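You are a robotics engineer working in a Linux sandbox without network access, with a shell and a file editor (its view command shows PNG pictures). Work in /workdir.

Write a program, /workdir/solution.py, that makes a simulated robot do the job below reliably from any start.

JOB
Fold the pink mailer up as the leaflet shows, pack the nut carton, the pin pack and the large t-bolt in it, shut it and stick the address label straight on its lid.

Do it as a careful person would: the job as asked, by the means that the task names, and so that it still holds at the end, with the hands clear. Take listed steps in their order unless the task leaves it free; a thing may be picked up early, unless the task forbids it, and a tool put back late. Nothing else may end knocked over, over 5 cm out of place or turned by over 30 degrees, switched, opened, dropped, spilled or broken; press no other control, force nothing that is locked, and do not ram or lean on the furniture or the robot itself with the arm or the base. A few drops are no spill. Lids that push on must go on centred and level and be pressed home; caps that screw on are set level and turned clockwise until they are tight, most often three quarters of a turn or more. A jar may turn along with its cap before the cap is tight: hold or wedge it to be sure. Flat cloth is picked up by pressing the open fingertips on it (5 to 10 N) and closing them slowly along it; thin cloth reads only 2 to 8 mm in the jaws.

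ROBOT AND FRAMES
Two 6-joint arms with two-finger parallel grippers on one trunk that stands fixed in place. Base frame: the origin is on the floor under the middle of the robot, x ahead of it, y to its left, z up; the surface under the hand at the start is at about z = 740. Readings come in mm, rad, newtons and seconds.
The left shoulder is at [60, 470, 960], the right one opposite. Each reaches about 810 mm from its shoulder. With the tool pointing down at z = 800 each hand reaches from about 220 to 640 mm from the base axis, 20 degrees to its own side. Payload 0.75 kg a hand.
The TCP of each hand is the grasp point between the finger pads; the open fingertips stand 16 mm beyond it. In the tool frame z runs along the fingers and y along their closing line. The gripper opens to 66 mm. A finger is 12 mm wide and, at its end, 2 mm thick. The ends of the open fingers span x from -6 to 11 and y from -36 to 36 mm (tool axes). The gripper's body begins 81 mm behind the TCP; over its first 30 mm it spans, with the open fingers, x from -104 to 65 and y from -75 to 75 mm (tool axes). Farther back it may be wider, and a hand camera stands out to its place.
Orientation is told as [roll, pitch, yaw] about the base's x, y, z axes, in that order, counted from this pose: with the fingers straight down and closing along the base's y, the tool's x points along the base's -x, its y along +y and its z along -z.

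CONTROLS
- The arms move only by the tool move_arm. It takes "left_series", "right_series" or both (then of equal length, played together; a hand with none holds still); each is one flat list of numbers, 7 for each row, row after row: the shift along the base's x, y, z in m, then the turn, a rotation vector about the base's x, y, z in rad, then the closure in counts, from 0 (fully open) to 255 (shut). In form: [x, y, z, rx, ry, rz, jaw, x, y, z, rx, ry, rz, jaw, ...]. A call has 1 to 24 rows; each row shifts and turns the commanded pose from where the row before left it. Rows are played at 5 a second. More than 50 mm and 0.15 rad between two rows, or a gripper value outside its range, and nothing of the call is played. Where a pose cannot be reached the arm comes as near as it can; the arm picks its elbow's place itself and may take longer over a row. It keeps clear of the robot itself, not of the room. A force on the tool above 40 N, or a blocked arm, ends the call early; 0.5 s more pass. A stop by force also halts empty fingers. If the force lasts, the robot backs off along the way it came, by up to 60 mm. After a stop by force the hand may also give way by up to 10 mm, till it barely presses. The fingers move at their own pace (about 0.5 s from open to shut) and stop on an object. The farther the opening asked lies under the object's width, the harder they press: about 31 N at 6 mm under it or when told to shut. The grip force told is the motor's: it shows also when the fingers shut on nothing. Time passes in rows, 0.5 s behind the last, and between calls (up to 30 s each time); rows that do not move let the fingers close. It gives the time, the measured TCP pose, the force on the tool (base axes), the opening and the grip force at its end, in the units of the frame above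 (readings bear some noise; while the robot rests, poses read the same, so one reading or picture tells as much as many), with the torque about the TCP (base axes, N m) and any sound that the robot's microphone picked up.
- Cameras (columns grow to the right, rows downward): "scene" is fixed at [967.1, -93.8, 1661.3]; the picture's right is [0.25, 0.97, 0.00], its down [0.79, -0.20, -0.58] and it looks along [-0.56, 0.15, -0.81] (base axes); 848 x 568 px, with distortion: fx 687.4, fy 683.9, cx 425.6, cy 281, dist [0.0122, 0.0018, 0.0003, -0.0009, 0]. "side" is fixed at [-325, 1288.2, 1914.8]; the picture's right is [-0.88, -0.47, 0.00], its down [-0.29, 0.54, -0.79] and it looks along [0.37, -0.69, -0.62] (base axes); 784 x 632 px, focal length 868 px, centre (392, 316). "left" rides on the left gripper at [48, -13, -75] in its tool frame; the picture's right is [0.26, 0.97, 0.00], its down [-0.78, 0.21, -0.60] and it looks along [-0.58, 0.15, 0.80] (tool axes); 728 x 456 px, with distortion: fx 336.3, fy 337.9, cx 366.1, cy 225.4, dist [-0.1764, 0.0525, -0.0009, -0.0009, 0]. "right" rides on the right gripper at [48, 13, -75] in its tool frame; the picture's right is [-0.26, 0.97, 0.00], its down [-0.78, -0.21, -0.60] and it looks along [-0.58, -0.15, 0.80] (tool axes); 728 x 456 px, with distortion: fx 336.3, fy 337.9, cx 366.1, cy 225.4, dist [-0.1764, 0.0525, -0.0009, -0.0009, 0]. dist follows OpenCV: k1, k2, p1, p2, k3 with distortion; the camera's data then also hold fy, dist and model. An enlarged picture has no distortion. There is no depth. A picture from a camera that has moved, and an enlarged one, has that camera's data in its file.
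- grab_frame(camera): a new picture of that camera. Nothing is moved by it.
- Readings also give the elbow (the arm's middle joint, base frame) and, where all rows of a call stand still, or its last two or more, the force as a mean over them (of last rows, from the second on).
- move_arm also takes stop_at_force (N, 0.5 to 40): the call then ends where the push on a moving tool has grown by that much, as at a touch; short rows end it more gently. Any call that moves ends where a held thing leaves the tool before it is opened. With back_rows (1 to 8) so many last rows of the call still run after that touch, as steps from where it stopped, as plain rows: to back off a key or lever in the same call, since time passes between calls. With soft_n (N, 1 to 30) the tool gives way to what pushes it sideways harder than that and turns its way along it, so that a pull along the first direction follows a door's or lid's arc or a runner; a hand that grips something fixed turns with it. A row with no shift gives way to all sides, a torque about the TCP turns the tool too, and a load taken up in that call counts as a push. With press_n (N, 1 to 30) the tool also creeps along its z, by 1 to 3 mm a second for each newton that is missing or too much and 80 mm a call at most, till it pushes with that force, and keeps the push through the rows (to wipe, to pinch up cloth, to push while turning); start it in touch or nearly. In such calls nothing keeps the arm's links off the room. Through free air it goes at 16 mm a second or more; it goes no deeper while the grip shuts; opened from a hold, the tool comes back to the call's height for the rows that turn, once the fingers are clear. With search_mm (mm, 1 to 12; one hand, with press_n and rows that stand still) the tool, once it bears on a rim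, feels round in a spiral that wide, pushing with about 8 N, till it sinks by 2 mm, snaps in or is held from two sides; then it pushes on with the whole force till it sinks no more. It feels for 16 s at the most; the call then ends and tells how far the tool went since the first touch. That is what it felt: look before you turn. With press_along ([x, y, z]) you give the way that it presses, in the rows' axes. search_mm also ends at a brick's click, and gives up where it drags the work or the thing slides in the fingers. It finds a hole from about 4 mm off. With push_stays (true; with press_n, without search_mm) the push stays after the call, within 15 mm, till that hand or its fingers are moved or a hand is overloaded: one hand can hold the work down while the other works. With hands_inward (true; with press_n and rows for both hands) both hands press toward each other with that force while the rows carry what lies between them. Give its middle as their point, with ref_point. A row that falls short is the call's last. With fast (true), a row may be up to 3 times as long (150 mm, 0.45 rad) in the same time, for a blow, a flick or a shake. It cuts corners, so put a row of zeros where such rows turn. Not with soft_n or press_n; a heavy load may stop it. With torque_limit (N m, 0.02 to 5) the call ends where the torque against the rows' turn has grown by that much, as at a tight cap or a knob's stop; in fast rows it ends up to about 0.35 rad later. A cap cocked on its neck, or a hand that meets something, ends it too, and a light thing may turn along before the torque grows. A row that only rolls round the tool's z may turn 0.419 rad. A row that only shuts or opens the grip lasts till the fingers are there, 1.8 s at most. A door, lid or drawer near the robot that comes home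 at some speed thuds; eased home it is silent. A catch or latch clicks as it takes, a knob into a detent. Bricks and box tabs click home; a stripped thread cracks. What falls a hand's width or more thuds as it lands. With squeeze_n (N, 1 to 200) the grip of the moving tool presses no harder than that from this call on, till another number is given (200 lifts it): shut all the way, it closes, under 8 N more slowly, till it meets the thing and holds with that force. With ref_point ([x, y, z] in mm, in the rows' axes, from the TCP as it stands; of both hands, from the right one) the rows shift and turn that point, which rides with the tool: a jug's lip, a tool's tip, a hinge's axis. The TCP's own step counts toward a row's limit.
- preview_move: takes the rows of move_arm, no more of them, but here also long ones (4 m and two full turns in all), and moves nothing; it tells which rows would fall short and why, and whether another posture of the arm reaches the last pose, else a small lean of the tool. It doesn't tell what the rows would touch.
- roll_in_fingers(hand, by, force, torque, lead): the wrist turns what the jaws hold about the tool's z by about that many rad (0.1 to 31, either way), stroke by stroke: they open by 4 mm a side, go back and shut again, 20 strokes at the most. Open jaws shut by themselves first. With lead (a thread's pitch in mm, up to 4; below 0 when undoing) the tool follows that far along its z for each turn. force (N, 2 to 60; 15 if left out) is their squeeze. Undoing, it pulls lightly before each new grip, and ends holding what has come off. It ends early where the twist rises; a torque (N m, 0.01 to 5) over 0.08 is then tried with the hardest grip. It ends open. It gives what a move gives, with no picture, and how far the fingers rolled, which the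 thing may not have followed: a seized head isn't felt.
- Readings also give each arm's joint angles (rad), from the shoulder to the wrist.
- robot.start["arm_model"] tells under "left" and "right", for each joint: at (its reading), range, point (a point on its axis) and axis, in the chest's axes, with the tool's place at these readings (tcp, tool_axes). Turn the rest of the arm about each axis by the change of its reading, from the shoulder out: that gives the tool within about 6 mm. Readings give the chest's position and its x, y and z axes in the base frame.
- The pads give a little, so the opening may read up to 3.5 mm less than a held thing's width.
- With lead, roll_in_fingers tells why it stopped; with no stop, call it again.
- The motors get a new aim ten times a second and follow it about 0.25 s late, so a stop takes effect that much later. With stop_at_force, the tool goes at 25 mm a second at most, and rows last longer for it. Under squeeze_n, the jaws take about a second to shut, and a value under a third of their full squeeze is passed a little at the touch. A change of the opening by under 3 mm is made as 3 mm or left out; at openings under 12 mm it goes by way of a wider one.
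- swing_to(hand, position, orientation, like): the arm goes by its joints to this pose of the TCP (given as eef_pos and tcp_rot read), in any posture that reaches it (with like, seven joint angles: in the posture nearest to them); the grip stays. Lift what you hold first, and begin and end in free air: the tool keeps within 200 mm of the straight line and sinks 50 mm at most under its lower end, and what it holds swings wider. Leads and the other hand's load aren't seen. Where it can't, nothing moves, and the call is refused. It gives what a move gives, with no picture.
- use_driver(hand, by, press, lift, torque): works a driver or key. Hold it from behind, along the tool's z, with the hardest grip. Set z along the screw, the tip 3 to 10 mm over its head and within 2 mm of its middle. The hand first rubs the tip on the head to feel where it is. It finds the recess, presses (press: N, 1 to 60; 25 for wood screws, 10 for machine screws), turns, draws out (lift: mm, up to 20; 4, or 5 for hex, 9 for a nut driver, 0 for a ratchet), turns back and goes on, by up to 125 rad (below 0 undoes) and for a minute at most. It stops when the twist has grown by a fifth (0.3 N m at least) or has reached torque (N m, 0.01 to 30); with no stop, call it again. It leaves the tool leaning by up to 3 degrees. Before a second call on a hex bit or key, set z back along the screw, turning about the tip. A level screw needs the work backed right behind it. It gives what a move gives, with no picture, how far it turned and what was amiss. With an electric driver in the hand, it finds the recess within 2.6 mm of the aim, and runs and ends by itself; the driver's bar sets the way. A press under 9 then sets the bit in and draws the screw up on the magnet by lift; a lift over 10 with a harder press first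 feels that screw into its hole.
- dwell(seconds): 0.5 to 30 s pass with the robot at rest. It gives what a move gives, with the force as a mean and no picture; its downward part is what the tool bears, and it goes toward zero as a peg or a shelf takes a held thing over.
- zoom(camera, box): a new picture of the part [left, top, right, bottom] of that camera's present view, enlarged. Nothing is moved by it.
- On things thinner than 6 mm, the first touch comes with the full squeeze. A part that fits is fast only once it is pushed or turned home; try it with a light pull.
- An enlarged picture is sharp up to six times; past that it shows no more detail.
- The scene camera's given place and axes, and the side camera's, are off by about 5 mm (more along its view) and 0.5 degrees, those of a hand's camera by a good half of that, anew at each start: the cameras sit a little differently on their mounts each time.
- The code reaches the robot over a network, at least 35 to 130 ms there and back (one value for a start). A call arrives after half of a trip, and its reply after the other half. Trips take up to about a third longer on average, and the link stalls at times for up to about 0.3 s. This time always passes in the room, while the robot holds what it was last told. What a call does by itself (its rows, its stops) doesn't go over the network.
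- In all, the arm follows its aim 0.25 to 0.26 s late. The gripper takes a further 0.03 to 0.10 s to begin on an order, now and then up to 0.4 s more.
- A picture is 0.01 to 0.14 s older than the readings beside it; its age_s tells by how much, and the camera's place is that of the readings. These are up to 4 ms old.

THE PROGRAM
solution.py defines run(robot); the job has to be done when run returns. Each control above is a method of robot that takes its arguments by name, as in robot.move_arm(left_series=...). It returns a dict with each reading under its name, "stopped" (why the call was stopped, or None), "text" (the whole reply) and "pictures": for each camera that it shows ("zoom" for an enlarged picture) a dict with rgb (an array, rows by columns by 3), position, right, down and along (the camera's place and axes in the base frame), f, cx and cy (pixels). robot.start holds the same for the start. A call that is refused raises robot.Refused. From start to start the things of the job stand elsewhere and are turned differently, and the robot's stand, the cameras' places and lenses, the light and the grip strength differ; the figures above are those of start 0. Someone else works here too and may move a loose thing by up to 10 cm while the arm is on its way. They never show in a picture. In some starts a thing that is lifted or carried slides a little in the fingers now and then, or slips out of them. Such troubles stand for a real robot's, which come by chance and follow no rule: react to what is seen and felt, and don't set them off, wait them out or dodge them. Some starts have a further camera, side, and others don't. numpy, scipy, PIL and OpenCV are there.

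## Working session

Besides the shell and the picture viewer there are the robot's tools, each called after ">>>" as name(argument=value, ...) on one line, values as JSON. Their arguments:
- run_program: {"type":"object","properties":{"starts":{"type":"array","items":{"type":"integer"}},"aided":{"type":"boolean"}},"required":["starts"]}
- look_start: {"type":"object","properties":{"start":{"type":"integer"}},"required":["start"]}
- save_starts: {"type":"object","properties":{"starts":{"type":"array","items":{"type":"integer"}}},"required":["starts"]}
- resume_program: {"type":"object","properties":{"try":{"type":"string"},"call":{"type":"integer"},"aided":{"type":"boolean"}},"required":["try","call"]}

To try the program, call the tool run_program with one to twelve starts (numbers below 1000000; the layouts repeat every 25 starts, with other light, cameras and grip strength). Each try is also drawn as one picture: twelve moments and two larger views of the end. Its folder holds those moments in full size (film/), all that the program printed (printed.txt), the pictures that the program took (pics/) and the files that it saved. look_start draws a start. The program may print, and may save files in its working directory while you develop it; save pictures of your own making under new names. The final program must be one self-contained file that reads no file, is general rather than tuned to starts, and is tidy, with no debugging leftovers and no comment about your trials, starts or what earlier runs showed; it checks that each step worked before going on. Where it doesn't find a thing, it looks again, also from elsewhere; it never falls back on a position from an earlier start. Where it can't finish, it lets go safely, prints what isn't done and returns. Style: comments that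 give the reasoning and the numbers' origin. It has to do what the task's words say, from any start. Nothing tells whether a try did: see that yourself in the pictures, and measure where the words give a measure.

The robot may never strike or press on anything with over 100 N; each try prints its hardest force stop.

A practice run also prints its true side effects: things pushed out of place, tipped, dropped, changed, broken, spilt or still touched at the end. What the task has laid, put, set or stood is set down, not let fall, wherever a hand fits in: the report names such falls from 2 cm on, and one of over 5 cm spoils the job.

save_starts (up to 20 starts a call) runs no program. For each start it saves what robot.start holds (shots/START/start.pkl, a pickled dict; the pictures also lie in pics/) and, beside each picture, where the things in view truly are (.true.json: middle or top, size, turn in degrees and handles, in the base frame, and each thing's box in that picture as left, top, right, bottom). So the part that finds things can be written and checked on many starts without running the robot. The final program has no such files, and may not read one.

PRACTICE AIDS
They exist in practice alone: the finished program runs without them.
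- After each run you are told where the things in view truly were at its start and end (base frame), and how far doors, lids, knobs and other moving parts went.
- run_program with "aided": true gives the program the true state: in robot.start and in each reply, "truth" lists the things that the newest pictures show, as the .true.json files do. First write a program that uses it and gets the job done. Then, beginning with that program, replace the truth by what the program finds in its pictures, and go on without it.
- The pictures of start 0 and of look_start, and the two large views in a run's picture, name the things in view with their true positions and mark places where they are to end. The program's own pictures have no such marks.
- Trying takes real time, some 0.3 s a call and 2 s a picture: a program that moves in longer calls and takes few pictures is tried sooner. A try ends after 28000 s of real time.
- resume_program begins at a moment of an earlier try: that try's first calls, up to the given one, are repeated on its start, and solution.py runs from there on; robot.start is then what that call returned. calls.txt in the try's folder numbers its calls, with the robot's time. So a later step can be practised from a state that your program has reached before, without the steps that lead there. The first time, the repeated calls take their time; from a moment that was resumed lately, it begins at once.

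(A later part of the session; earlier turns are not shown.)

```bash
cd /workdir; mkdir -p v; cat > montage.py <<'E'
import sys,cv2,numpy as np
def montage(files,out,cols=3,w=640,labels=None):
    ims=[]
    for i,f in enumerate(files):
        im=cv2.imread(f) if isinstance(f,str) else f
        h=int(im.shape[0]*w/im.shape[1]); im=cv2.resize(im,(w,h),interpolation=cv2.INTER_AREA)
        t=labels[i] if labels else (f[-28:] if isinstance(f,str) else str(i))
        cv2.putText(im,t,(4,16),0,0.5,(0,0,0),3);cv2.putText(im,t,(4,16),0,0.5,(0,255,255),1)
        ims.append(im)
    H=max(i.shape[0] for i in ims)
    ims=[np.pad(i,((0,H-i.shape[0]),(0,0),(0,0))) for i in ims]
    while len(ims)%cols: ims.append(np.zeros_like(ims[0]))
    cv2.imwrite(out,np.vstack([np.hstack(ims[i:i+cols]) for i in range(0,len(ims),cols)]))
if __name__=='__main__':
    montage(sys.argv[4:],sys.argv[1],int(sys.argv[2]),int(sys.argv[3]))
E
python3 montage.py v/a.png 3 640 shots/{0..8}/pics/000_scene.png;python3 montage.py v/b.png 4 500 shots/{9..24}/pics/000_scene.png; cat shots/0/pics/000_right.true.json | python3 -c "
import json,sys
for t in json.load(sys.stdin)['things']: print(t)"; python3 - <<'E'
import json,glob
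seen={}
for f in glob.glob('/workdir/shots/*/pics/*.true.json'):
    for t in json.load(open(f))['things']:
        seen.setdefault(t['name'],(f,t))
for k,v in seen.items(): print(v)
E
```

```text
{'name': 'pink mailer', 'centre': [361.0, 2.0, 741.0], 'size': [171.0, 107.0, 2.0], 'yaw': -93.0, 'tilt': 0, 'foot_top_z': [740.0, 742.0], 'box': [303, -5, 508, 144]}
{'name': 'nut carton', 'centre': [427.0, 401.0, 760.0], 'size': [30.0, 78.0, 17.0], 'yaw': 60.0, 'tilt': 0, 'foot_top_z': [752.0, 769.0]}
{'name': 'pink mailer inside', 'top': [365.0, 2.0, 742.0], 'size': [132.0, 81.0], 'yaw': -93.0}
{'name': 'pin pack', 'centre': [395.0, 338.0, 761.0], 'size': [20.0, 70.0, 18.0], 'yaw': 60.0, 'tilt': 0, 'foot_top_z': [752.0, 770.0], 'box': [726, 69, 743, 93]}
{'name': 'large t-bolt', 'centre': [462.0, 461.0, 760.0], 'size': [34.0, 90.0, 16.0], 'yaw': 60.0, 'tilt': 0, 'foot_top_z': [752.0, 768.0]}
{'name': 'address label', 'centre': [299.0, -318.0, 815.0], 'size': [60.0, 80.0, 0.0], 'yaw': -76.0, 'tilt': 0, 'foot_top_z': [814.0, 816.0], 'box': [-15, 44, 95, 166]}
{'name': 'pink mailer front wall', 'centre': [279.0, 7.0, 741.0], 'moves': 'turns', 'axis': [0.05, 1.0, 0.0], 'pivot': [308.0, 5.0, 741.0], 'now': 0.0, 'shut_open': [90.0, 0.0], 'box': [296, -24, 500, 33]}
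{'name': 'pink mailer right outer wall', 'centre': [355.0, -112.0, 741.0], 'moves': 'turns', 'axis': [-1.0, 0.05, 0.0], 'pivot': [357.0, -83.0, 741.0], 'now': -0.0, 'shut_open': [90.0, 0.0], 'box': [240, 28, 332, 151]}
{'name': 'pink mailer back wall', 'centre': [444.0, -2.0, 741.0], 'moves': 'turns', 'axis': [-0.05, -1.0, 0.0], 'pivot': [414.0, 0.0, 741.0], 'now': -0.0, 'shut_open': [90.0, 0.0], 'box': [332, 116, 499, 191]}
{'name': 'pink mailer right front ear', 'centre': [275.0, -100.0, 741.0], 'handles': [[278.0, -118.0, 741.0]], 'moves': 'turns', 'axis': [-1.0, 0.05, 0.0], 'pivot': [274.0, -77.0, 741.0], 'now': -0.0, 'shut_open': [90.0, 0.0], 'box': [241, -24, 310, 38]}
{'name': 'pink mailer right wall top', 'centre': [353.0, -144.0, 741.0], 'moves': 'turns', 'axis': [-1.0, 0.05, 0.0], 'pivot': [354.0, -141.0, 741.0], 'now': 0.0, 'shut_open': [90.0, 0.0], 'box': [237, 44, 280, 149]}
{'name': 'pink mailer right back ear', 'centre': [436.0, -108.0, 741.0], 'handles': [[431.0, -126.0, 741.0]], 'moves': 'turns', 'axis': [-1.0, 0.05, 0.0], 'pivot': [440.0, -85.0, 741.0], 'now': 0.0, 'shut_open': [90.0, 0.0], 'box': [288, 142, 344, 191]}
{'name': 'pink mailer right inner wall', 'centre': [352.0, -174.0, 741.0], 'handles': [[351.0, -195.0, 741.0]], 'moves': 'turns', 'axis': [-1.0, 0.05, 0.0], 'pivot': [353.0, -146.0, 741.0], 'now': 0.0, 'shut_open': [90.0, 0.0], 'box': [184, 45, 275, 157]}
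{'name': 'pink mailer left outer wall', 'centre': [367.0, 117.0, 741.0], 'moves': 'turns', 'axis': [1.0, -0.05, 0.0], 'pivot': [366.0, 88.0, 741.0], 'now': -0.0, 'shut_open': [90.0, 0.0], 'box': [490, -14, 575, 123]}
{'name': 'pink mailer left front ear', 'centre': [286.0, 113.0, 741.0], 'handles': [[291.0, 131.0, 741.0]], 'moves': 'turns', 'axis': [1.0, -0.05, 0.0], 'pivot': [282.0, 90.0, 741.0], 'now': -0.0, 'shut_open': [90.0, 0.0], 'box': [495, -20, 554, 2]}
{'name': 'pink mailer left back ear', 'centre': [447.0, 105.0, 741.0], 'handles': [[444.0, 123.0, 741.0]], 'moves': 'turns', 'axis': [1.0, -0.05, 0.0], 'pivot': [448.0, 81.0, 741.0], 'now': 0.0, 'shut_open': [90.0, 0.0], 'box': [495, 113, 545, 144]}
('/workdir/shots/3/pics/000_side.true.json', {'name': 'pink mailer', 'centre': [322.0, -52.0, 741.0], 'size': [171.0, 107.0, 2.0], 'yaw': -107.0, 'tilt': 0, 'foot_top_z': [740.0, 742.0], 'box': [294, 278, 419, 369]})
('/workdir/shots/3/pics/000_side.true.json', {'name': 'nut carton', 'centre': [311.0, 297.0, 760.0], 'size': [30.0, 78.0, 17.0], 'yaw': 117.0, 'tilt': 0, 'foot_top_z': [752.0, 769.0], 'box': [158, 457, 222, 494]})
('/workdir/shots/3/pics/000_side.true.json', {'name': 'pink mailer inside', 'top': [326.0, -53.0, 742.0], 'size': [132.0, 81.0], 'yaw': -107.0})
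('/workdir/shots/3/pics/000_side.true.json', {'name': 'pin pack', 'centre': [346.0, 237.0, 761.0], 'size': [20.0, 70.0, 18.0], 'yaw': 117.0, 'tilt': 0, 'foot_top_z': [752.0, 770.0], 'box': [180, 416, 233, 442]})
('/workdir/shots/3/pics/000_side.true.json', {'name': 'large t-bolt', 'centre': [279.0, 359.0, 760.0], 'size': [34.0, 90.0, 16.0], 'yaw': 117.0, 'tilt': 0, 'foot_top_z': [752.0, 768.0], 'box': [130, 503, 204, 539]})
('/workdir/shots/3/pics/000_side.true.json', {'name': 'address label', 'centre': [319.0, -446.0, 815.0], 'size': [60.0, 80.0, 0.0], 'yaw': -72.0, 'tilt': 0, 'foot_top_z': [814.0, 816.0], 'box': [476, 147, 528, 179]})
('/workdir/shots/3/pics/000_side.true.json', {'name': 'sample board', 'centre': [311.0, 297.0, 749.0], 'size': [190.0, 120.0, 18.0], 'yaw': 117.0, 'tilt': 0, 'foot_top_z': [740.0, 758.0], 'box': [120, 410, 258, 558]})
('/workdir/shots/3/pics/000_side.true.json', {'name': 'pink mailer left inner wall', 'centre': [374.0, 117.0, 741.0], 'handles': [[380.0, 137.0, 741.0]], 'moves': 'turns', 'axis': [0.96, -0.29, 0.0], 'pivot': [365.0, 90.0, 741.0], 'now': 0.0, 'shut_open': [90.0, 0.0], 'box': [227, 340, 290, 404]})
('/workdir/shots/3/pics/000_side.true.json', {'name': 'pink mailer left wall top', 'centre': [365.0, 88.0, 741.0], 'moves': 'turns', 'axis': [0.96, -0.29, 0.0], 'pivot': [364.0, 86.0, 741.0], 'now': 0.0, 'shut_open': [90.0, 0.0], 'box': [260, 339, 292, 387]})
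('/workdir/shots/3/pics/000_side.true.json', {'name': 'pink mailer front wall', 'centre': [244.0, -28.0, 741.0], 'moves': 'turns', 'axis': [0.29, 0.96, 0.0], 'pivot': [271.0, -36.0, 741.0], 'now': 0.0, 'shut_open': [90.0, 0.0], 'box': [328, 321, 429, 396]})
('/workdir/shots/3/pics/000_side.true.json', {'name': 'pink mailer right front ear', 'centre': [214.0, -131.0, 741.0], 'handles': [[212.0, -149.0, 741.0]], 'moves': 'turns', 'axis': [-0.96, 0.29, 0.0], 'pivot': [218.0, -108.0, 741.0], 'now': -0.0, 'shut_open': [90.0, 0.0], 'box': [419, 310, 449, 335]})
('/workdir/shots/3/pics/000_side.true.json', {'name': 'pink mailer right outer wall', 'centre': [289.0, -162.0, 741.0], 'moves': 'turns', 'axis': [-0.96, 0.29, 0.0], 'pivot': [297.0, -134.0, 741.0], 'now': -0.0, 'shut_open': [90.0, 0.0], 'box': [383, 264, 448, 320]})
('/workdir/shots/3/pics/000_side.true.json', {'name': 'pink mailer left outer wall', 'centre': [356.0, 58.0, 741.0], 'moves': 'turns', 'axis': [0.96, -0.29, 0.0], 'pivot': [347.0, 30.0, 741.0], 'now': -0.0, 'shut_open': [90.0, 0.0], 'box': [261, 322, 326, 388]})
('/workdir/shots/3/pics/000_side.true.json', {'name': 'pink mailer left back ear', 'centre': [431.0, 27.0, 741.0], 'handles': [[432.0, 45.0, 741.0]], 'moves': 'turns', 'axis': [0.96, -0.29, 0.0], 'pivot': [426.0, 4.0, 741.0], 'now': 0.0, 'shut_open': [90.0, 0.0], 'box': [256, 298, 294, 333]})
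('/workdir/shots/3/pics/000_side.true.json', {'name': 'pink mailer right wall top', 'centre': [280.0, -192.0, 741.0], 'moves': 'turns', 'axis': [-0.96, 0.29, 0.0], 'pivot': [280.0, -190.0, 741.0], 'now': 0.0, 'shut_open': [90.0, 0.0], 'box': [412, 264, 449, 304]})
('/workdir/shots/3/pics/000_side.true.json', {'name': 'pink mailer back wall', 'centre': [401.0, -76.0, 741.0], 'moves': 'turns', 'axis': [-0.29, -0.96, 0.0], 'pivot': [373.0, -68.0, 741.0], 'now': -0.0, 'shut_open': [90.0, 0.0], 'box': [278, 257, 381, 321]})
('/workdir/shots/23/pics/000_side.true.json', {'name': 'pink mailer right inner wall', 'centre': [397.0, -65.0, 741.0], 'handles': [[404.0, -85.0, 741.0]], 'moves': 'turns', 'axis': [-0.94, -0.33, 0.0], 'pivot': [387.0, -38.0, 741.0], 'now': 0.0, 'shut_open': [90.0, 0.0], 'box': [385, 283, 438, 295]})
('/workdir/shots/23/pics/000_side.true.json', {'name': 'pink mailer left front ear', 'centre': [227.0, 176.0, 741.0], 'handles': [[224.0, 194.0, 741.0]], 'moves': 'turns', 'axis': [0.94, 0.33, 0.0], 'pivot': [232.0, 153.0, 741.0], 'now': -0.0, 'shut_open': [90.0, 0.0], 'box': [450, 384, 484, 409]})
('/workdir/shots/23/pics/000_side.true.json', {'name': 'pink mailer right back ear', 'centre': [450.0, 28.0, 741.0], 'handles': [[452.0, 10.0, 741.0]], 'moves': 'turns', 'axis': [-0.94, -0.33, 0.0], 'pivot': [444.0, 51.0, 741.0], 'now': 0.0, 'shut_open': [90.0, 0.0], 'box': [354, 300, 382, 318]})
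('/workdir/shots/5/pics/000_side.true.json', {'name': 'pink mailer lid', 'centre': [455.0, -147.0, 741.0], 'moves': 'turns', 'axis': [0.04, -1.0, 0.0], 'pivot': [402.0, -149.0, 741.0], 'now': 0.0, 'shut_open': [90.0, 0.0], 'box': [227, 368, 356, 457]})
('/workdir/shots/13/pics/000_side.true.json', {'name': 'pink mailer right lid wing', 'centre': [404.0, -330.0, 741.0], 'handles': [[411.0, -353.0, 741.0]], 'moves': 'turns', 'axis': [-0.98, 0.2, 0.0], 'pivot': [406.0, -309.0, 741.0], 'now': 0.0, 'shut_open': [90.0, 0.0], 'box': [427, 440, 455, 448]})
('/workdir/shots/13/pics/000_side.true.json', {'name': 'label feeder', 'centre': [360.0, -453.0, 777.0], 'size': [120.0, 118.0, 75.0], 'yaw': -122.0, 'tilt': 0, 'foot_top_z': [740.0, 815.0], 'box': [363, 432, 456, 526]})
('/workdir/shots/13/pics/000_side.true.json', {'name': 'pink mailer tuck flap', 'centre': [499.0, -248.0, 741.0], 'handles': [[517.0, -252.0, 741.0]], 'moves': 'turns', 'axis': [-0.2, -0.98, 0.0], 'pivot': [474.0, -243.0, 741.0], 'now': -0.0, 'shut_open': [90.0, 0.0], 'box': [458, 397, 490, 444]})
('/workdir/shots/13/pics/000_side.true.json', {'name': 'pink mailer left lid wing', 'centre': [443.0, -136.0, 741.0], 'handles': [[458.0, -118.0, 741.0]], 'moves': 'turns', 'axis': [0.98, -0.2, 0.0], 'pivot': [437.0, -157.0, 741.0], 'now': 0.0, 'shut_open': [90.0, 0.0], 'box': [413, 379, 461, 395]})
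```

View /workdir/v/a.png

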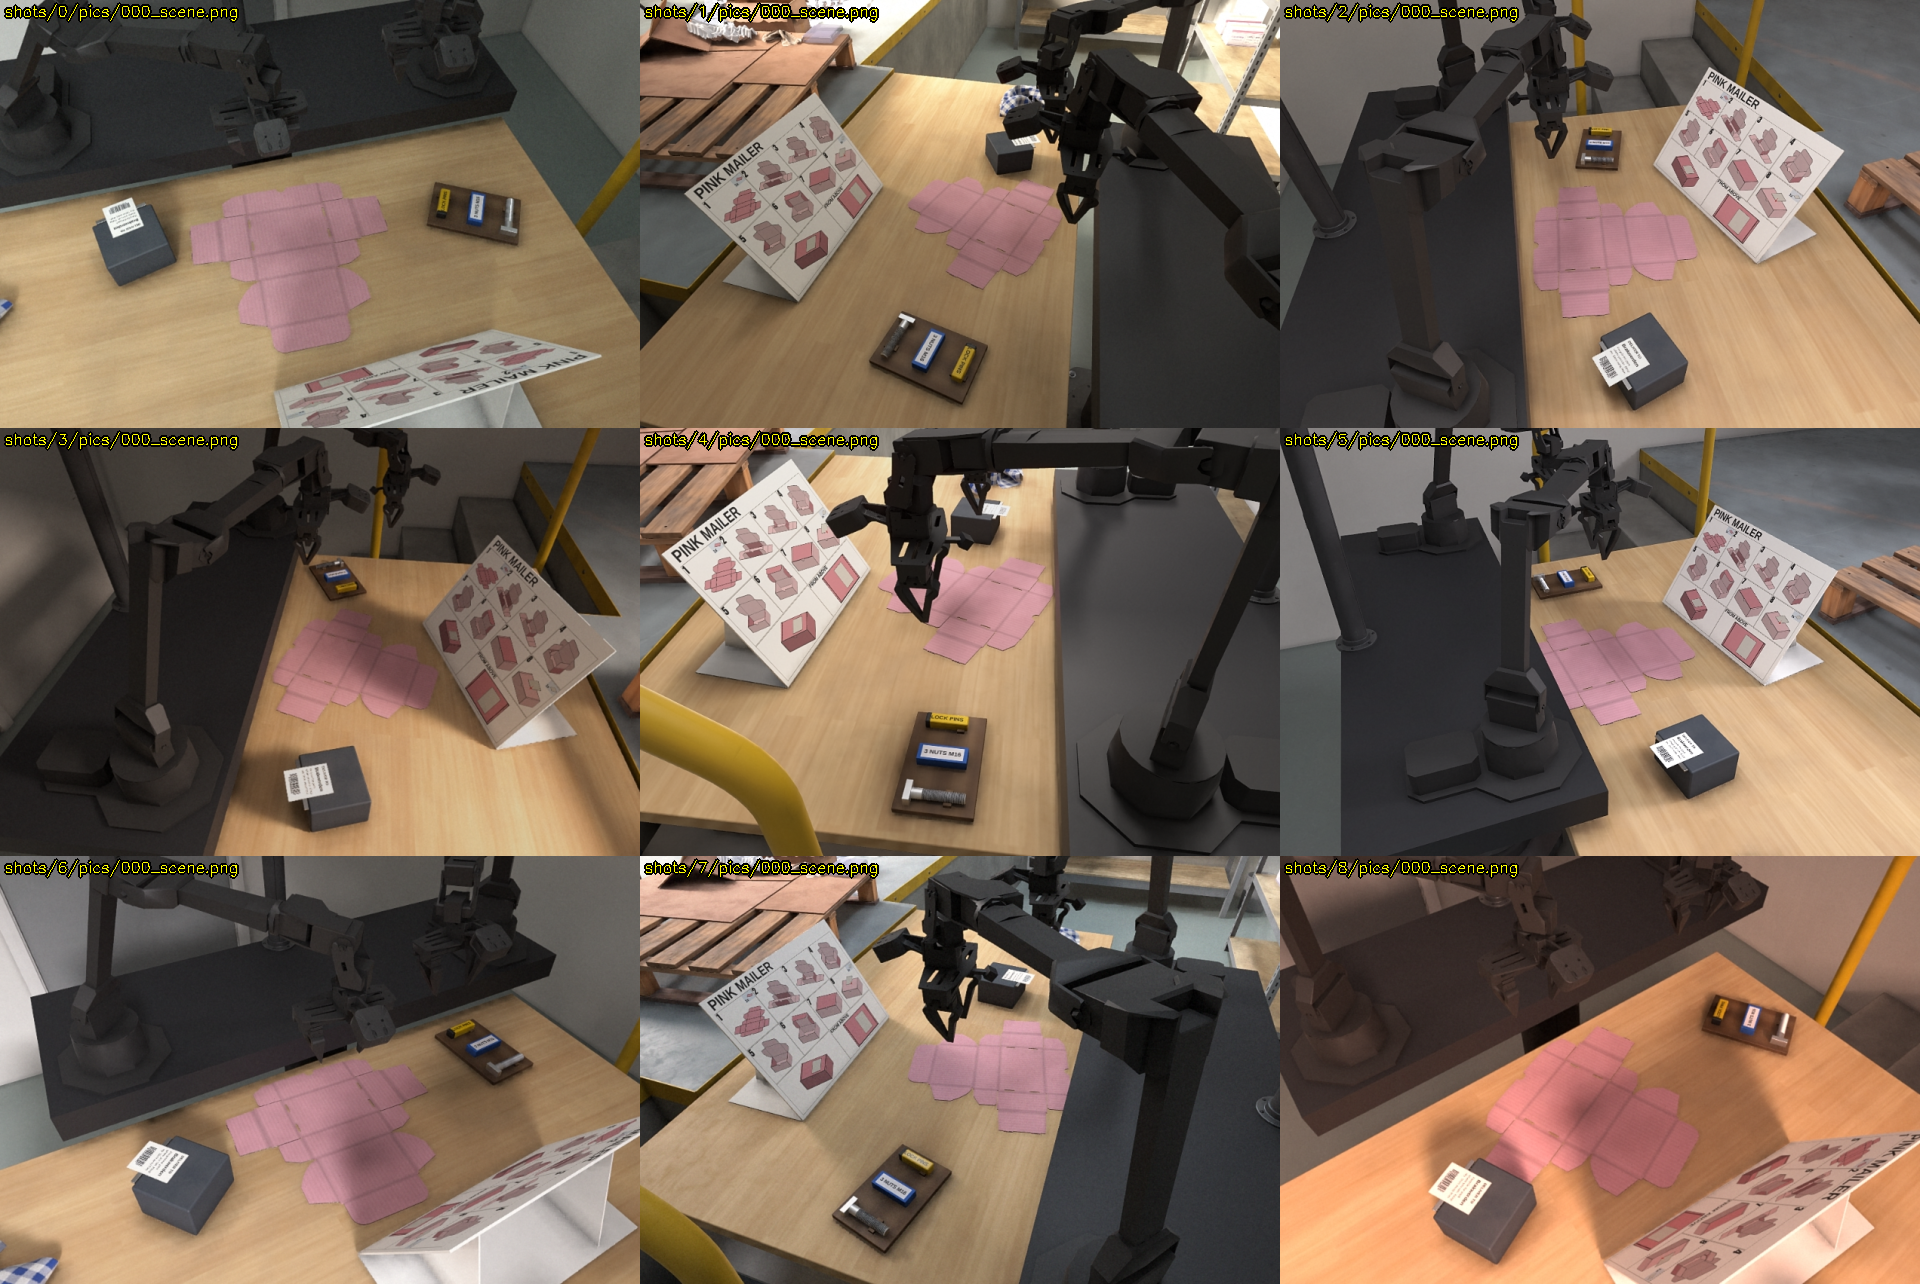

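View /workdir/v/b.png

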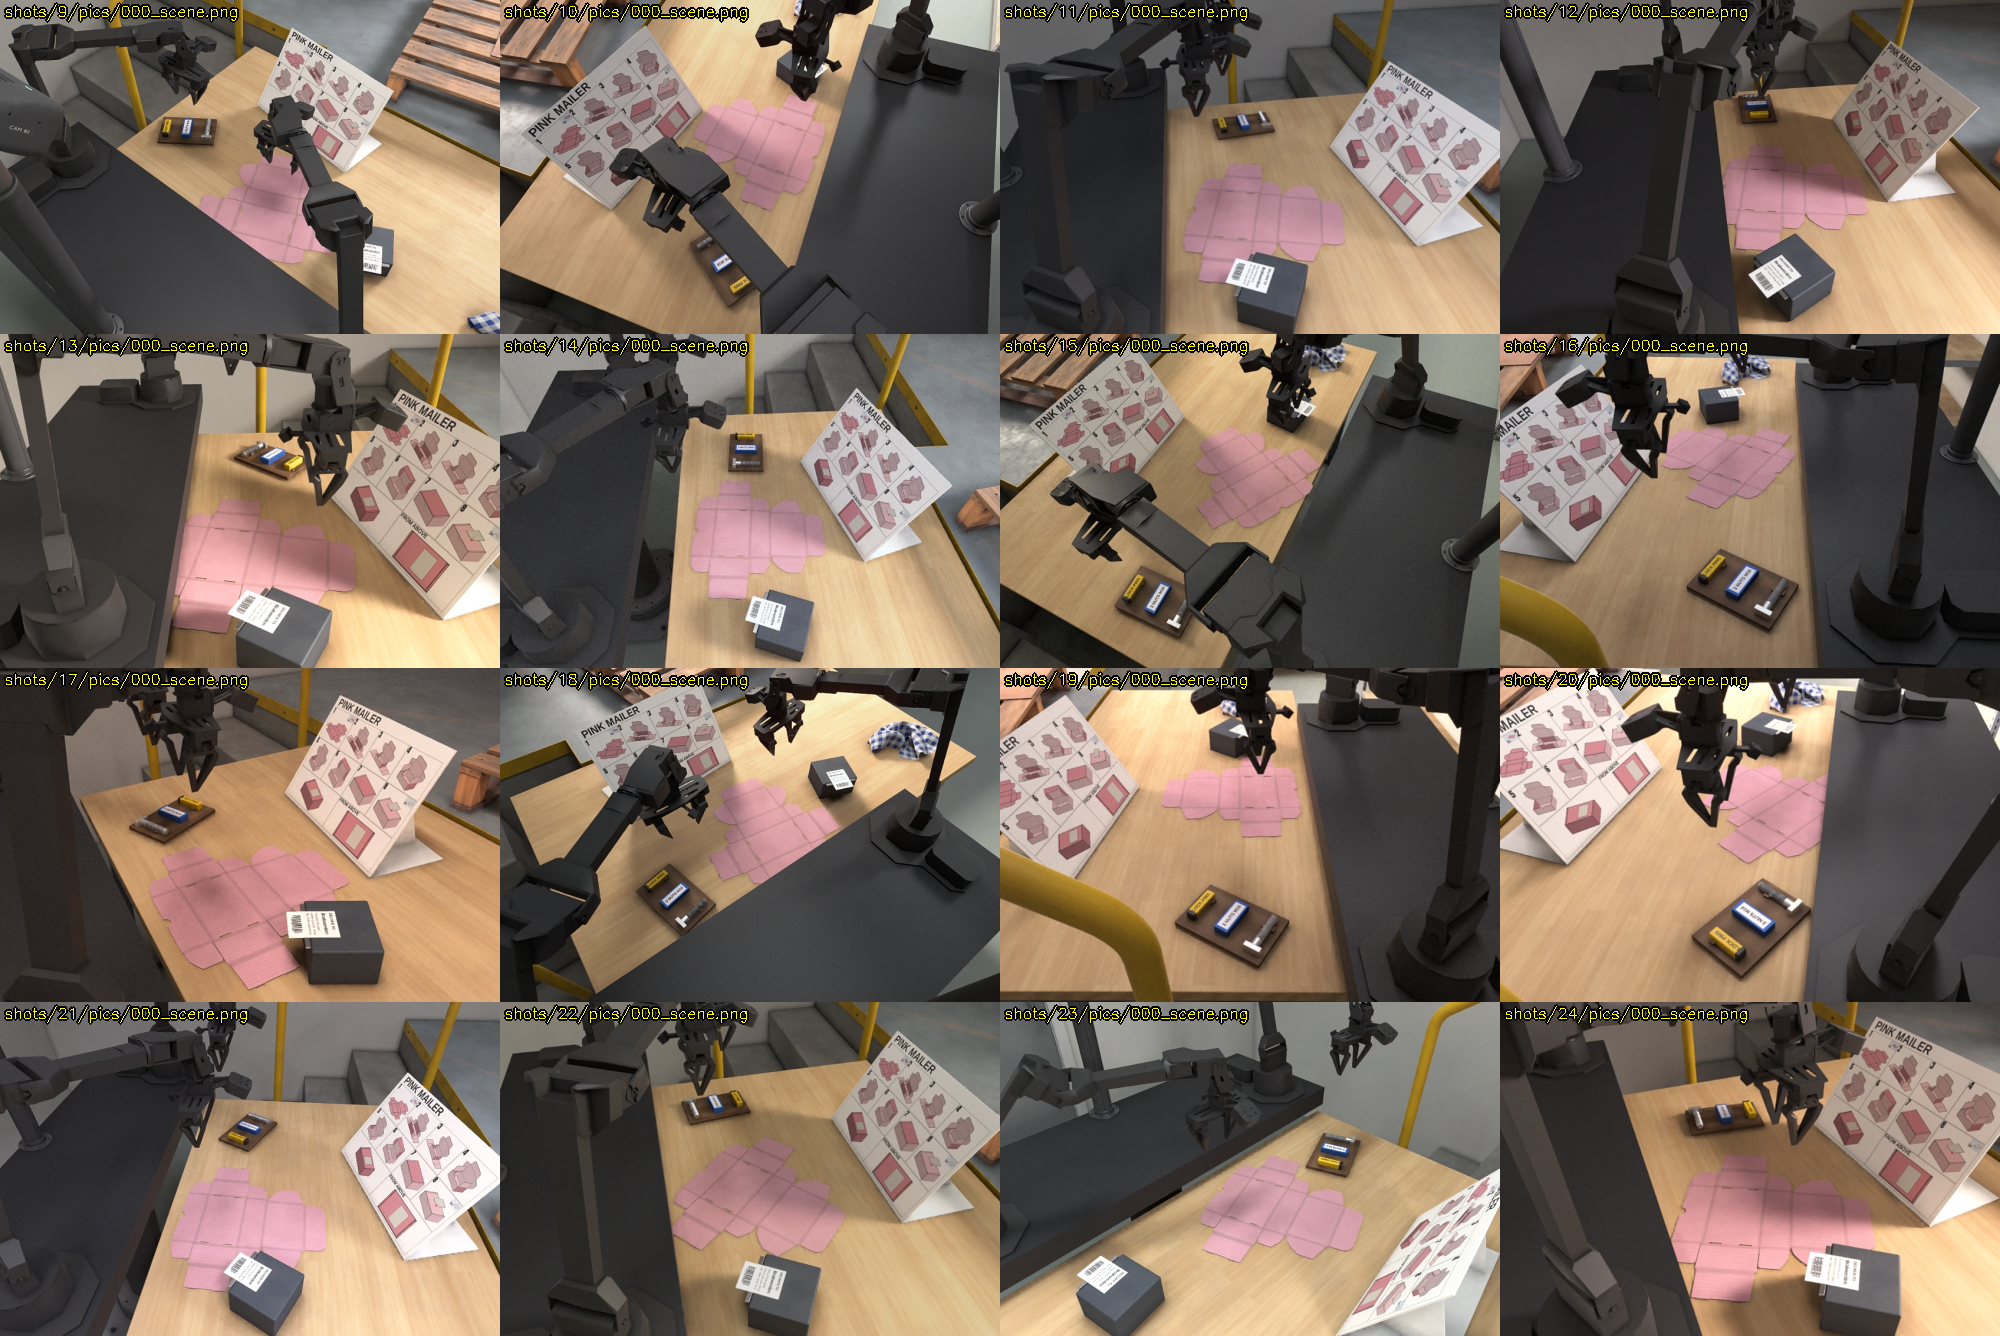

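```bash
cd /workdir; cat > solution.py <<'E'
import numpy as np
def run(robot):
    print(robot.start.get('truth'))
    for box in ([1280-1280+490,60,760,360],):
        robot.zoom(camera='scene',box=box)
    for box in ([540,90,660,200],[620,110,750,230],[500,160,620,270],[590,190,720,330]):
        robot.zoom(camera='scene',box=box)
    robot.zoom(camera='scene',box=[320,230,570,430])
    robot.zoom(camera='scene',box=[400,400,560,560])
    robot.zoom(camera='scene',box=[370,150,480,240])
E
```

```text
(no output)
```

>>> run_program(starts=[2], aided=true)

```text
start 2: the program ran to its end; ended at 1 s after 8 calls; force stops 0; side effects: none; picture: runs/003_start2/film.png
truly, at the start (base frame, mm): pink mailer middle [322.0, -67.0, 741.0], turned -96.0 degrees; nut carton middle [432.0, 294.0, 760.0], turned -106.0 degrees; pink mailer inside top [326.0, -68.0, 742.0], turned -96.0 degrees; pin pack middle [447.0, 362.0, 761.0], turned -106.0 degrees; large t-bolt middle [414.0, 226.0, 760.0], turned -106.0 degrees; address label middle [340.0, -422.0, 815.0], turned -71.0 degrees; pink mailer front wall middle [240.0, -59.0, 741.0], turned to 0.0 degrees (shut 90.0, open 0.0); pink mailer right front ear middle [231.0, -166.0, 741.0], turned to -0.0 degrees (shut 90.0, open 0.0); pink mailer right outer wall middle [311.0, -182.0, 741.0], turned to -0.0 degrees (shut 90.0, open 0.0); pink mailer left front ear middle [252.0, 47.0, 741.0], turned to -0.0 degrees (shut 90.0, open 0.0); pink mailer left inner wall middle [339.0, 109.0, 741.0], turned to 0.0 degrees (shut 90.0, open 0.0); pink mailer left wall top middle [336.0, 78.0, 741.0], turned to 0.0 degrees (shut 90.0, open 0.0); pink mailer right wall top middle [307.0, -213.0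, 741.0], turned to 0.0 degrees (shut 90.0, open 0.0); pink mailer left outer wall middle [333.0, 47.0, 741.0], turned to -0.0 degrees (shut 90.0, open 0.0); pink mailer back wall middle [404.0, -75.0, 741.0], turned to -0.0 degrees (shut 90.0, open 0.0); pink mailer right inner wall middle [304.0, -244.0, 741.0], turned to 0.0 degrees (shut 90.0, open 0.0)
truly, at the end (base frame, mm): pink mailer middle [322.0, -67.0, 741.0], turned -96.0 degrees; nut carton middle [432.0, 294.0, 760.0], turned -106.0 degrees; pink mailer inside top [326.0, -68.0, 742.0], turned -96.0 degrees; pin pack middle [447.0, 362.0, 761.0], turned -106.0 degrees; large t-bolt middle [414.0, 226.0, 760.0], turned -106.0 degrees; address label middle [340.0, -422.0, 815.0], turned -71.0 degrees; pink mailer front wall middle [240.0, -59.0, 741.0], turned to 0.0 degrees (shut 90.0, open 0.0); pink mailer right front ear middle [231.0, -166.0, 741.0], turned to -0.0 degrees (shut 90.0, open 0.0); pink mailer right outer wall middle [311.0, -182.0, 741.0], turned to -0.0 degrees (shut 90.0, open 0.0); pink mailer left front ear middle [252.0, 47.0, 741.0], turned to -0.0 degrees (shut 90.0, open 0.0); pink mailer left inner wall middle [339.0, 109.0, 741.0], turned to 0.0 degrees (shut 90.0, open 0.0); pink mailer left wall top middle [336.0, 78.0, 741.0], turned to 0.0 degrees (shut 90.0, open 0.0); pink mailer right wall top middle [307.0, -213.0, 741.0], turned to 0.0 degrees (shut 90.0, open 0.0); pink mailer left outer wall middle [333.0, 47.0, 741.0], turned to -0.0 degrees (shut 90.0, open 0.0); pink mailer back wall middle [404.0, -75.0, 741.0], turned to -0.0 degrees (shut 90.0, open 0.0); pink mailer right inner wall middle [304.0, -244.0, 741.0], turned to 0.0 degrees (shut 90.0, open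 0.0)
truly, parts that move: pink mailer front wall turns from 90 (shut) to 0 (open) degrees: 0 at the start, 0 to 0 on the way, 0 at the end; pink mailer right front ear turns from 90 (shut) to 0 (open) degrees: -0 at the start, -0 to -0 on the way, -0 at the end; pink mailer right outer wall turns from 90 (shut) to 0 (open) degrees: -0 at the start, -0 to -0 on the way, -0 at the end; pink mailer left front ear turns from 90 (shut) to 0 (open) degrees: -0 at the start, -0 to -0 on the way, -0 at the end; pink mailer left inner wall turns from 90 (shut) to 0 (open) degrees: 0 at the start, 0 to 0 on the way, 0 at the end; pink mailer left wall top turns from 90 (shut) to 0 (open) degrees: 0 at the start, 0 to 0 on the way, 0 at the end; pink mailer right wall top turns from 90 (shut) to 0 (open) degrees: 0 at the start, 0 to 0 on the way, 0 at the end; pink mailer left outer wall turns from 90 (shut) to 0 (open) degrees: -0 at the start, -0 to -0 on the way, -0 at the end
.0, -68.0, 742.0], 'size': [132.0, 81.0], 'yaw': -96.0}, {'name': 'pin pack', 'centre': [447.0, 362.0, 761.0], 'size': [20.0, 70.0, 18.0], 'yaw': -106.0, 'tilt': 0, 'foot_top_z': [752.0, 770.0]}, {'name': 'large t-bolt', 'centre': [414.0, 226.0, 760.0], 'size': [34.0, 90.0, 16.0], 'yaw': -106.0, 'tilt': 0, 'foot_top_z': [752.0, 768.0]}, {'name': 'address label', 'centre': [340.0, -422.0, 815.0], 'size': [60.0, 80.0, 0.0], 'yaw': -71.0, 'tilt': 0, 'foot_top_z': [814.0, 816.0]}, {'name': 'pink mailer front wall', 'centre': [240.0, -59.0, 741.0], 'moves': 'turns', 'axis': [0.1, 1.0, 0.0], 'pivot': [269.0, -62.0, 741.0], 'now': 0.0, 'shut_open': [90.0, 0.0]}, {'name': 'pink mailer right front ear', 'centre': [231.0, -166.0, 741.0], 'handles': [[233.0, -184.0, 741.0]], 'moves': 'turns', 'axis': [-1.0, 0.1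, 0.0], 'pivot': [231.0, -142.0, 741.0], 'now': -0.0, 'shut_open': [90.0, 0.0]}, {'name': 'pink mailer right outer wall', 'centre': [311.0, -182.0, 741.0], 'moves': 'turns', 'axis': [-1.0, 0.1, 0.0], 'pivot': [313.0, -153.0, 741.0], 'now': -0.0, 'shut_open': [90.0, 0.0]}, {'name': 'pink mailer left front ear', 'centre': [252.0, 47.0, 741.0], 'handles': [[257.0, 65.0, 741.0]], 'moves': 'turns', 'axis': [1.0, -0.1, 0.0], 'pivot': [247.0, 24.0, 741.0], 'now': -0.0, 'shut_open': [90.0, 0.0]}, {'name': 'pink mailer left inner wall', 'centre': [339.0, 109.0, 741.0], 'handles': [[341.0, 130.0, 741.0]], 'moves': 'turns', 'axis': [1.0, -0.1, 0.0], 'pivot': [336.0, 81.0, 741.0], 'now': 0.0, 'shut_open': [90.0, 0.0]}, {'name': 'pink mailer left wall top', 'centre': [336.0, 78.0, 741.0], 'moves': 'turns', 'axis': [1.0, -0.1, 0.0], 'pivot': [336.0, 76.0, 741.0], 'now': 0.0, 'shut_open': [90.0, 0.0]}, {'name': 'pink mailer right wall top', 'centre': [307.0, -213.0, 741.0], 'moves': 'turns', 'axis': [-1.0, 0.1, 0.0], 'pivot': [308.0, -210.0, 741.0], 'now': 0.0, 'shut_open': [90.0, 0.0]}, {'name': 'pink mailer left outer wall', 'centre': [333.0, 47.0, 741.0], 'moves': 'turns', 'axis': [1.0, -0.1, 0.0], 'pivot': [330.0, 18.0, 741.0], 'now': -0.0, 'shut_open': [90.0, 0.0]}, {'name': 'pink mailer back wall', 'centre': [404.0, -75.0, 741.0], 'moves': 'turns', 'axis': [-0.1, -1.0, 0.0], 'pivot': [375.0, -72.0, 741.0], 'now': -0.0, 'shut_open': [90.0, 0.0]}, {'name': 'pink mailer right inner wall', 'centre': [304.0, -244.0, 741.0], 'handles': [[302.0, -264.0, 741.0]], 'moves': 'turns', 'axis': [-1.0, 0.1, 0.0], 'pivot': [307.0, -215.0, 741.0], 'now': 0.0, 'shut_open': [90.0, 0.0]}]
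```

```bash
cd /workdir; ls -R runs/003_start2; cat runs/003_start2/calls.txt; cat runs/003_start2/pics/*zoom.json | head -3
```

```text
runs/003_start2:
calls.txt
film
film.png
pics
printed.txt
solution.py

runs/003_start2/film:
00_0s.png
01_0s.png
02_0s.png
03_0s.png
04_0s.png
05_0s.png
06_1s.png
07_1s.png
08_1s.png
09_1s.png
10_1s.png
11_1s.png

runs/003_start2/pics:
000_left.json
000_left.png
000_right.json
000_right.png
000_scene.json
000_scene.png
000_side.json
000_side.png
001_zoom.json
001_zoom.png
002_zoom.json
002_zoom.png
003_zoom.json
003_zoom.png
004_zoom.json
004_zoom.png
005_zoom.json
005_zoom.png
006_zoom.json
006_zoom.png
007_zoom.json
007_zoom.png
008_zoom.json
008_zoom.png
1 0.1 s zoom
2 0.2 s zoom
3 0.3 s zoom
4 0.4 s zoom
5 0.5 s zoom
6 0.6 s zoom
7 0.7 s zoom
8 0.8 s zoom
{"position": [236.3, -802.9, 1547.1], "right": [0.9836, -0.1805, 0.0], "down": [-0.1243, -0.6773, -0.7251], "along": [0.1309, 0.7132, -0.6886], "f": 1153.6, "cx": 46.2, "cy": 421.0, "age_s": 0.082}{"position": [236.3, -802.9, 1547.1], "right": [0.9836, -0.1805, 0.0], "down": [-0.1243, -0.6773, -0.7251], "along": [0.1309, 0.7132, -0.6886], "f": 3145.4, "cx": -478.1, "cy": 992.5, "age_s": 0.082}{"position": [236.3, -802.9, 1547.1], "right": [0.9836, -0.1805, 0.0], "down": [-0.1243, -0.6773, -0.7251], "along": [0.1309, 0.7132, -0.6886], "f": 2884.5, "cx": -805.2, "cy": 814.6, "age_s": 0.082}{"position": [236.3, -802.9, 1547.1], "right": [0.9836, -0.1805, 0.0], "down": [-0.1243, -0.6773, -0.7251], "along": [0.1309, 0.7132, -0.6886], "f": 3143.1, "cx": -271.0, "cy": 628.8, "age_s": 0.093}{"position": [236.3, -802.9, 1547.1], "right": [0.9836, -0.1805, 0.0], "down": [-0.1243, -0.6773, -0.7251], "along": [0.1309, 0.7132, -0.6886], "f": 2471.2, "cx": -507.7, "cy": 371.5, "age_s": 0.093}{"position":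 [236.3, -802.9, 1547.1], "right": [0.9836, -0.1805, 0.0], "down": [-0.1243, -0.6773, -0.7251], "along": [0.1309, 0.7132, -0.6886], "f": 1729.7, "cx": 368.7, "cy": 145.8, "age_s": 0.079}{"position": [236.3, -802.9, 1547.1], "right": [0.9836, -0.1805, 0.0], "down": [-0.1243, -0.6773, -0.7251], "along": [0.1309, 0.7132, -0.6886], "f": 2170.3, "cx": 229.7, "cy": -426.8, "age_s": 0.089}{"position": [236.3, -802.9, 1547.1], "right": [0.9836, -0.1805, 0.0], "down": [-0.1243, -0.6773, -0.7251], "along": [0.1309, 0.7132, -0.6886], "f": 3843.4, "cx": 427.5, "cy": 832.1, "age_s": 0.079}
```

```bash
cd /workdir; python3 montage.py v/a.png 2 800 runs/003_start2/pics/00{2..5}_zoom.png;python3 montage.py v/b.png 2 800 runs/003_start2/pics/00{1,6,7,8}_zoom.png
```

```text
(no output)
```

View /workdir/v/a.png

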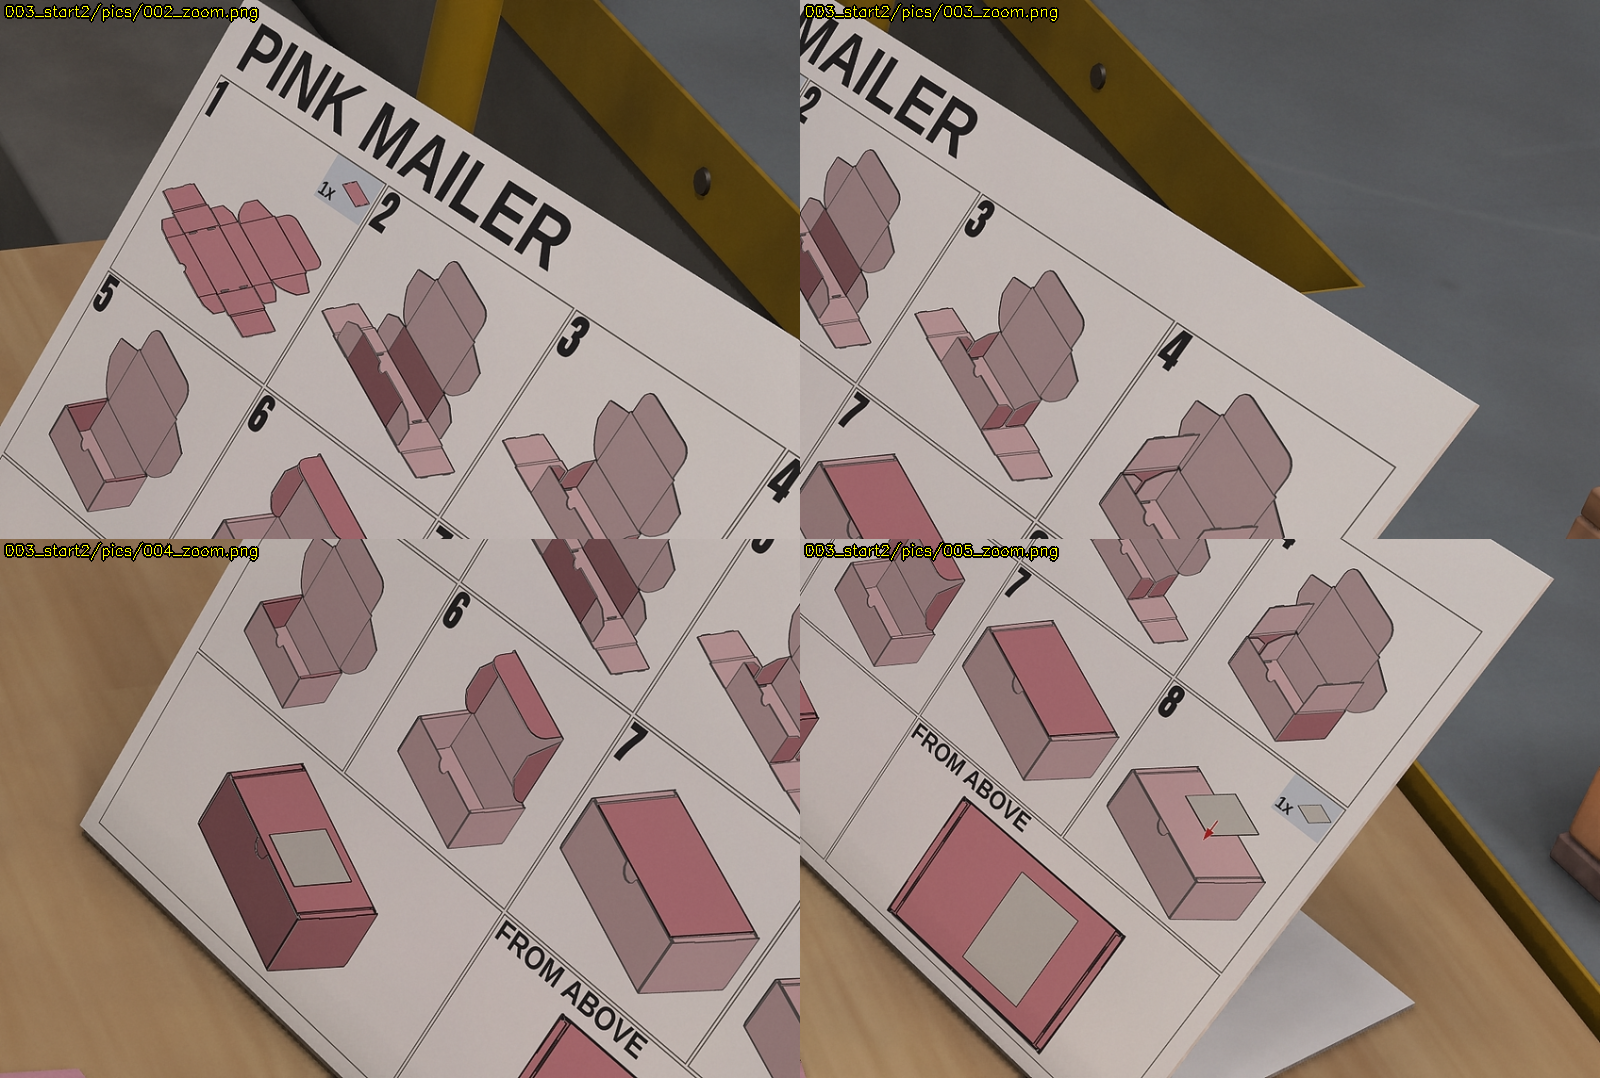

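View /workdir/v/b.png

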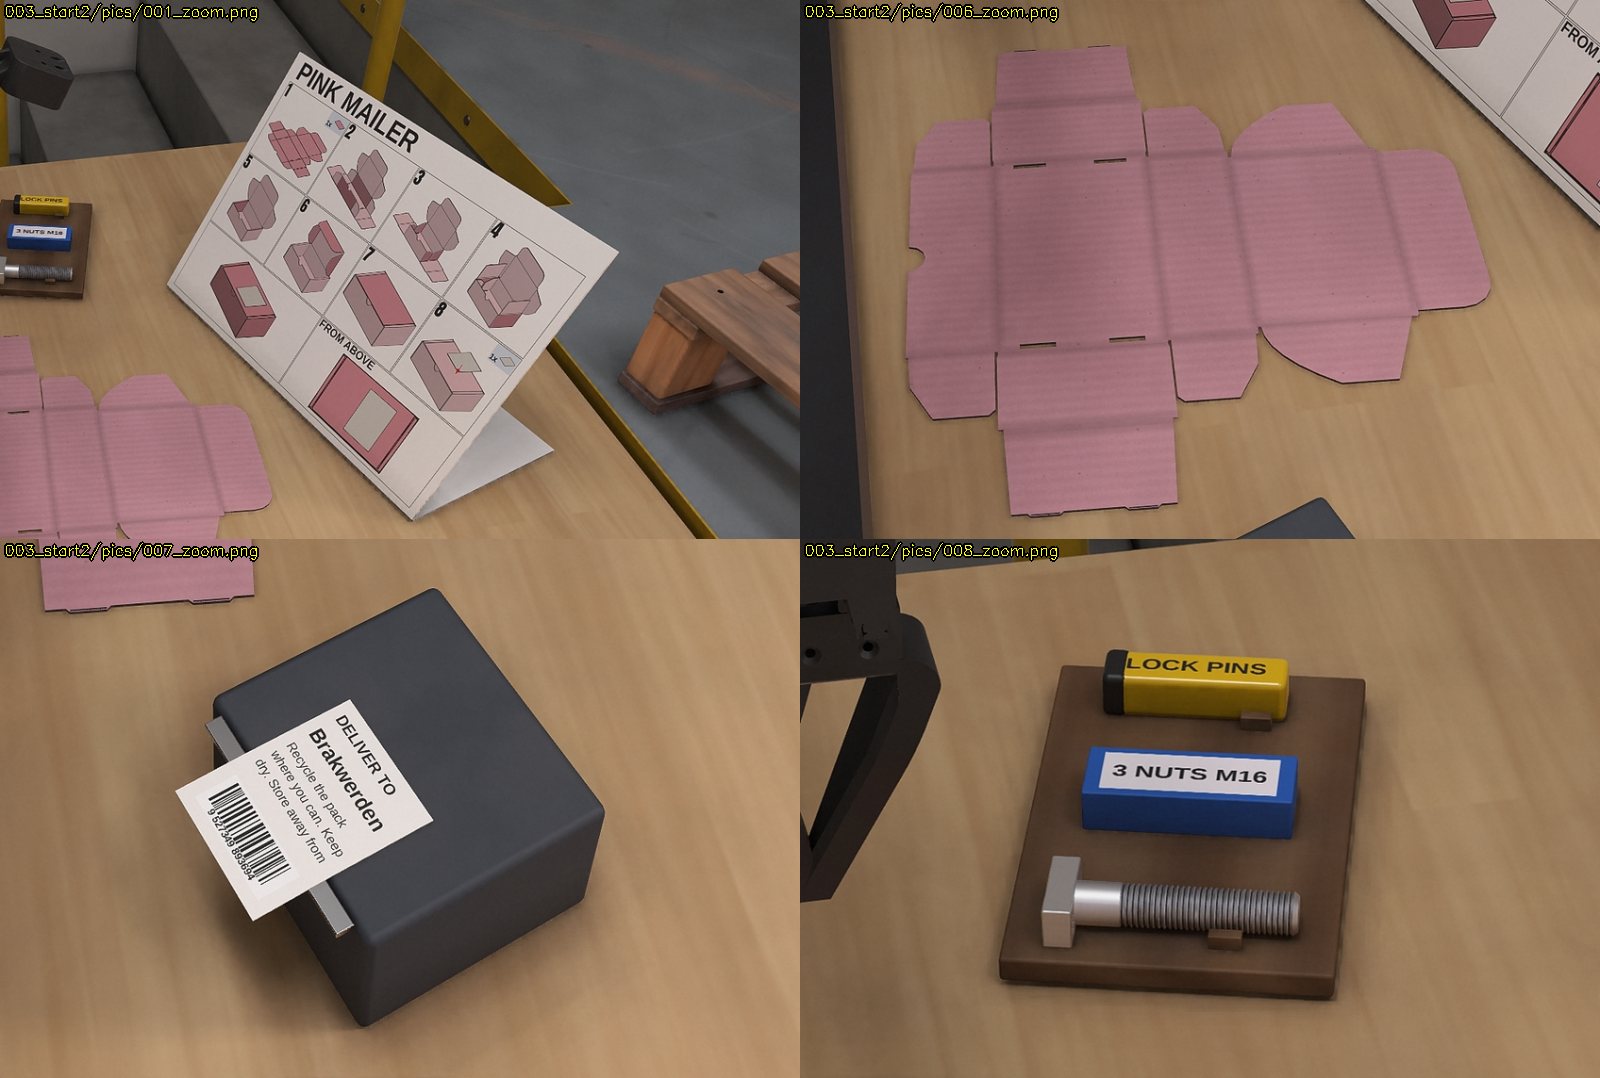

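```bash
cd /workdir; cat > base.py <<'E'
import numpy as np, pickle, time
from scipy.spatial.transform import Rotation as Rot
R0=np.diag([-1.,1.,-1.])
def rpy2R(r): return Rot.from_euler('xyz',r).as_matrix()@R0
def R2rpy(R): return Rot.from_matrix(R@R0).as_euler('xyz')
LOG=[]
def rec(tag,r):
    d={k:v for k,v in r.items() if k not in('pictures','text')}
    d['tag']=tag
    LOG.append(d); return r
def dump(): pickle.dump(LOG,open('log.pkl','wb'))
E
cat > e1.py <<'E'
def run(robot):
    r=robot.start
    print(type(r),type(r['pictures']))
    p=np.array(r['right_eef_pos']);R=rpy2R(r['right_tcp_rot'])
    def go(pt,rpy,jaw=0,**k):
        nonlocal p,R
        Rt=rpy2R(rpy); d=np.array(pt)-p; w=Rot.from_matrix(Rt@R.T).as_rotvec()
        n=int(max(np.linalg.norm(d)/30,np.linalg.norm(w)/.12))+1
        t=time.time()
        r=robot.move_arm(right_series=[float(x) for x in (list(d/n/1000)+list(w/n)+[jaw])*n],**k)
        p=np.array(pt,float);R=Rt
        print(pt,rpy,n,'->',np.round(np.array(r['right_eef_pos'])-p,1),np.round(np.array(r['right_tcp_rot'])-rpy,3),r['right_contact_force'],r['time_s'],list(r['pictures']),round(time.time()-t,2))
        return rec(('go',pt,rpy),r)
    r=go([400,0,950],[0,0,0]); print(r['text']); print(r.keys())
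    r=robot.dwell(seconds=1); print(r['text'])
    r=go([400,0,950],[0,0,0])
    r=go([400,0,950],[0,0,0])
    r=go([400,0,955],[0,0,0])
    r=go([400,0,960],[0,0,0])
    r=go([400,0,965],[0,0,0])
    r=go([400,0,960],[0,0,0])
    r=go([400,0,955],[0,0,0])
    r=go([400,0,950],[0,0,0])
    r=go([405,0,950],[0,0,0])
    r=go([410,0,950],[0,0,0])
    r=go([405,0,950],[0,0,0])
    r=go([400,0,950],[0,0,0])
    r=go([400,0,950],[0,0.6,0])
    r=robot.grab_frame(camera='right'); print(r['text'],r.keys())
    r=go([400,0,850],[0,0.6,0],255)
    r=robot.grab_frame(camera='right')
    r=go([300,0,800],[0,0,0],255)
    r=robot.grab_frame(camera='right')
    print(robot.preview_move(right_series=[0,0,0,0,-1.4,0,255])['text'])
    dump()
E
cat base.py e1.py > solution.py
```

```text
(no output)
```

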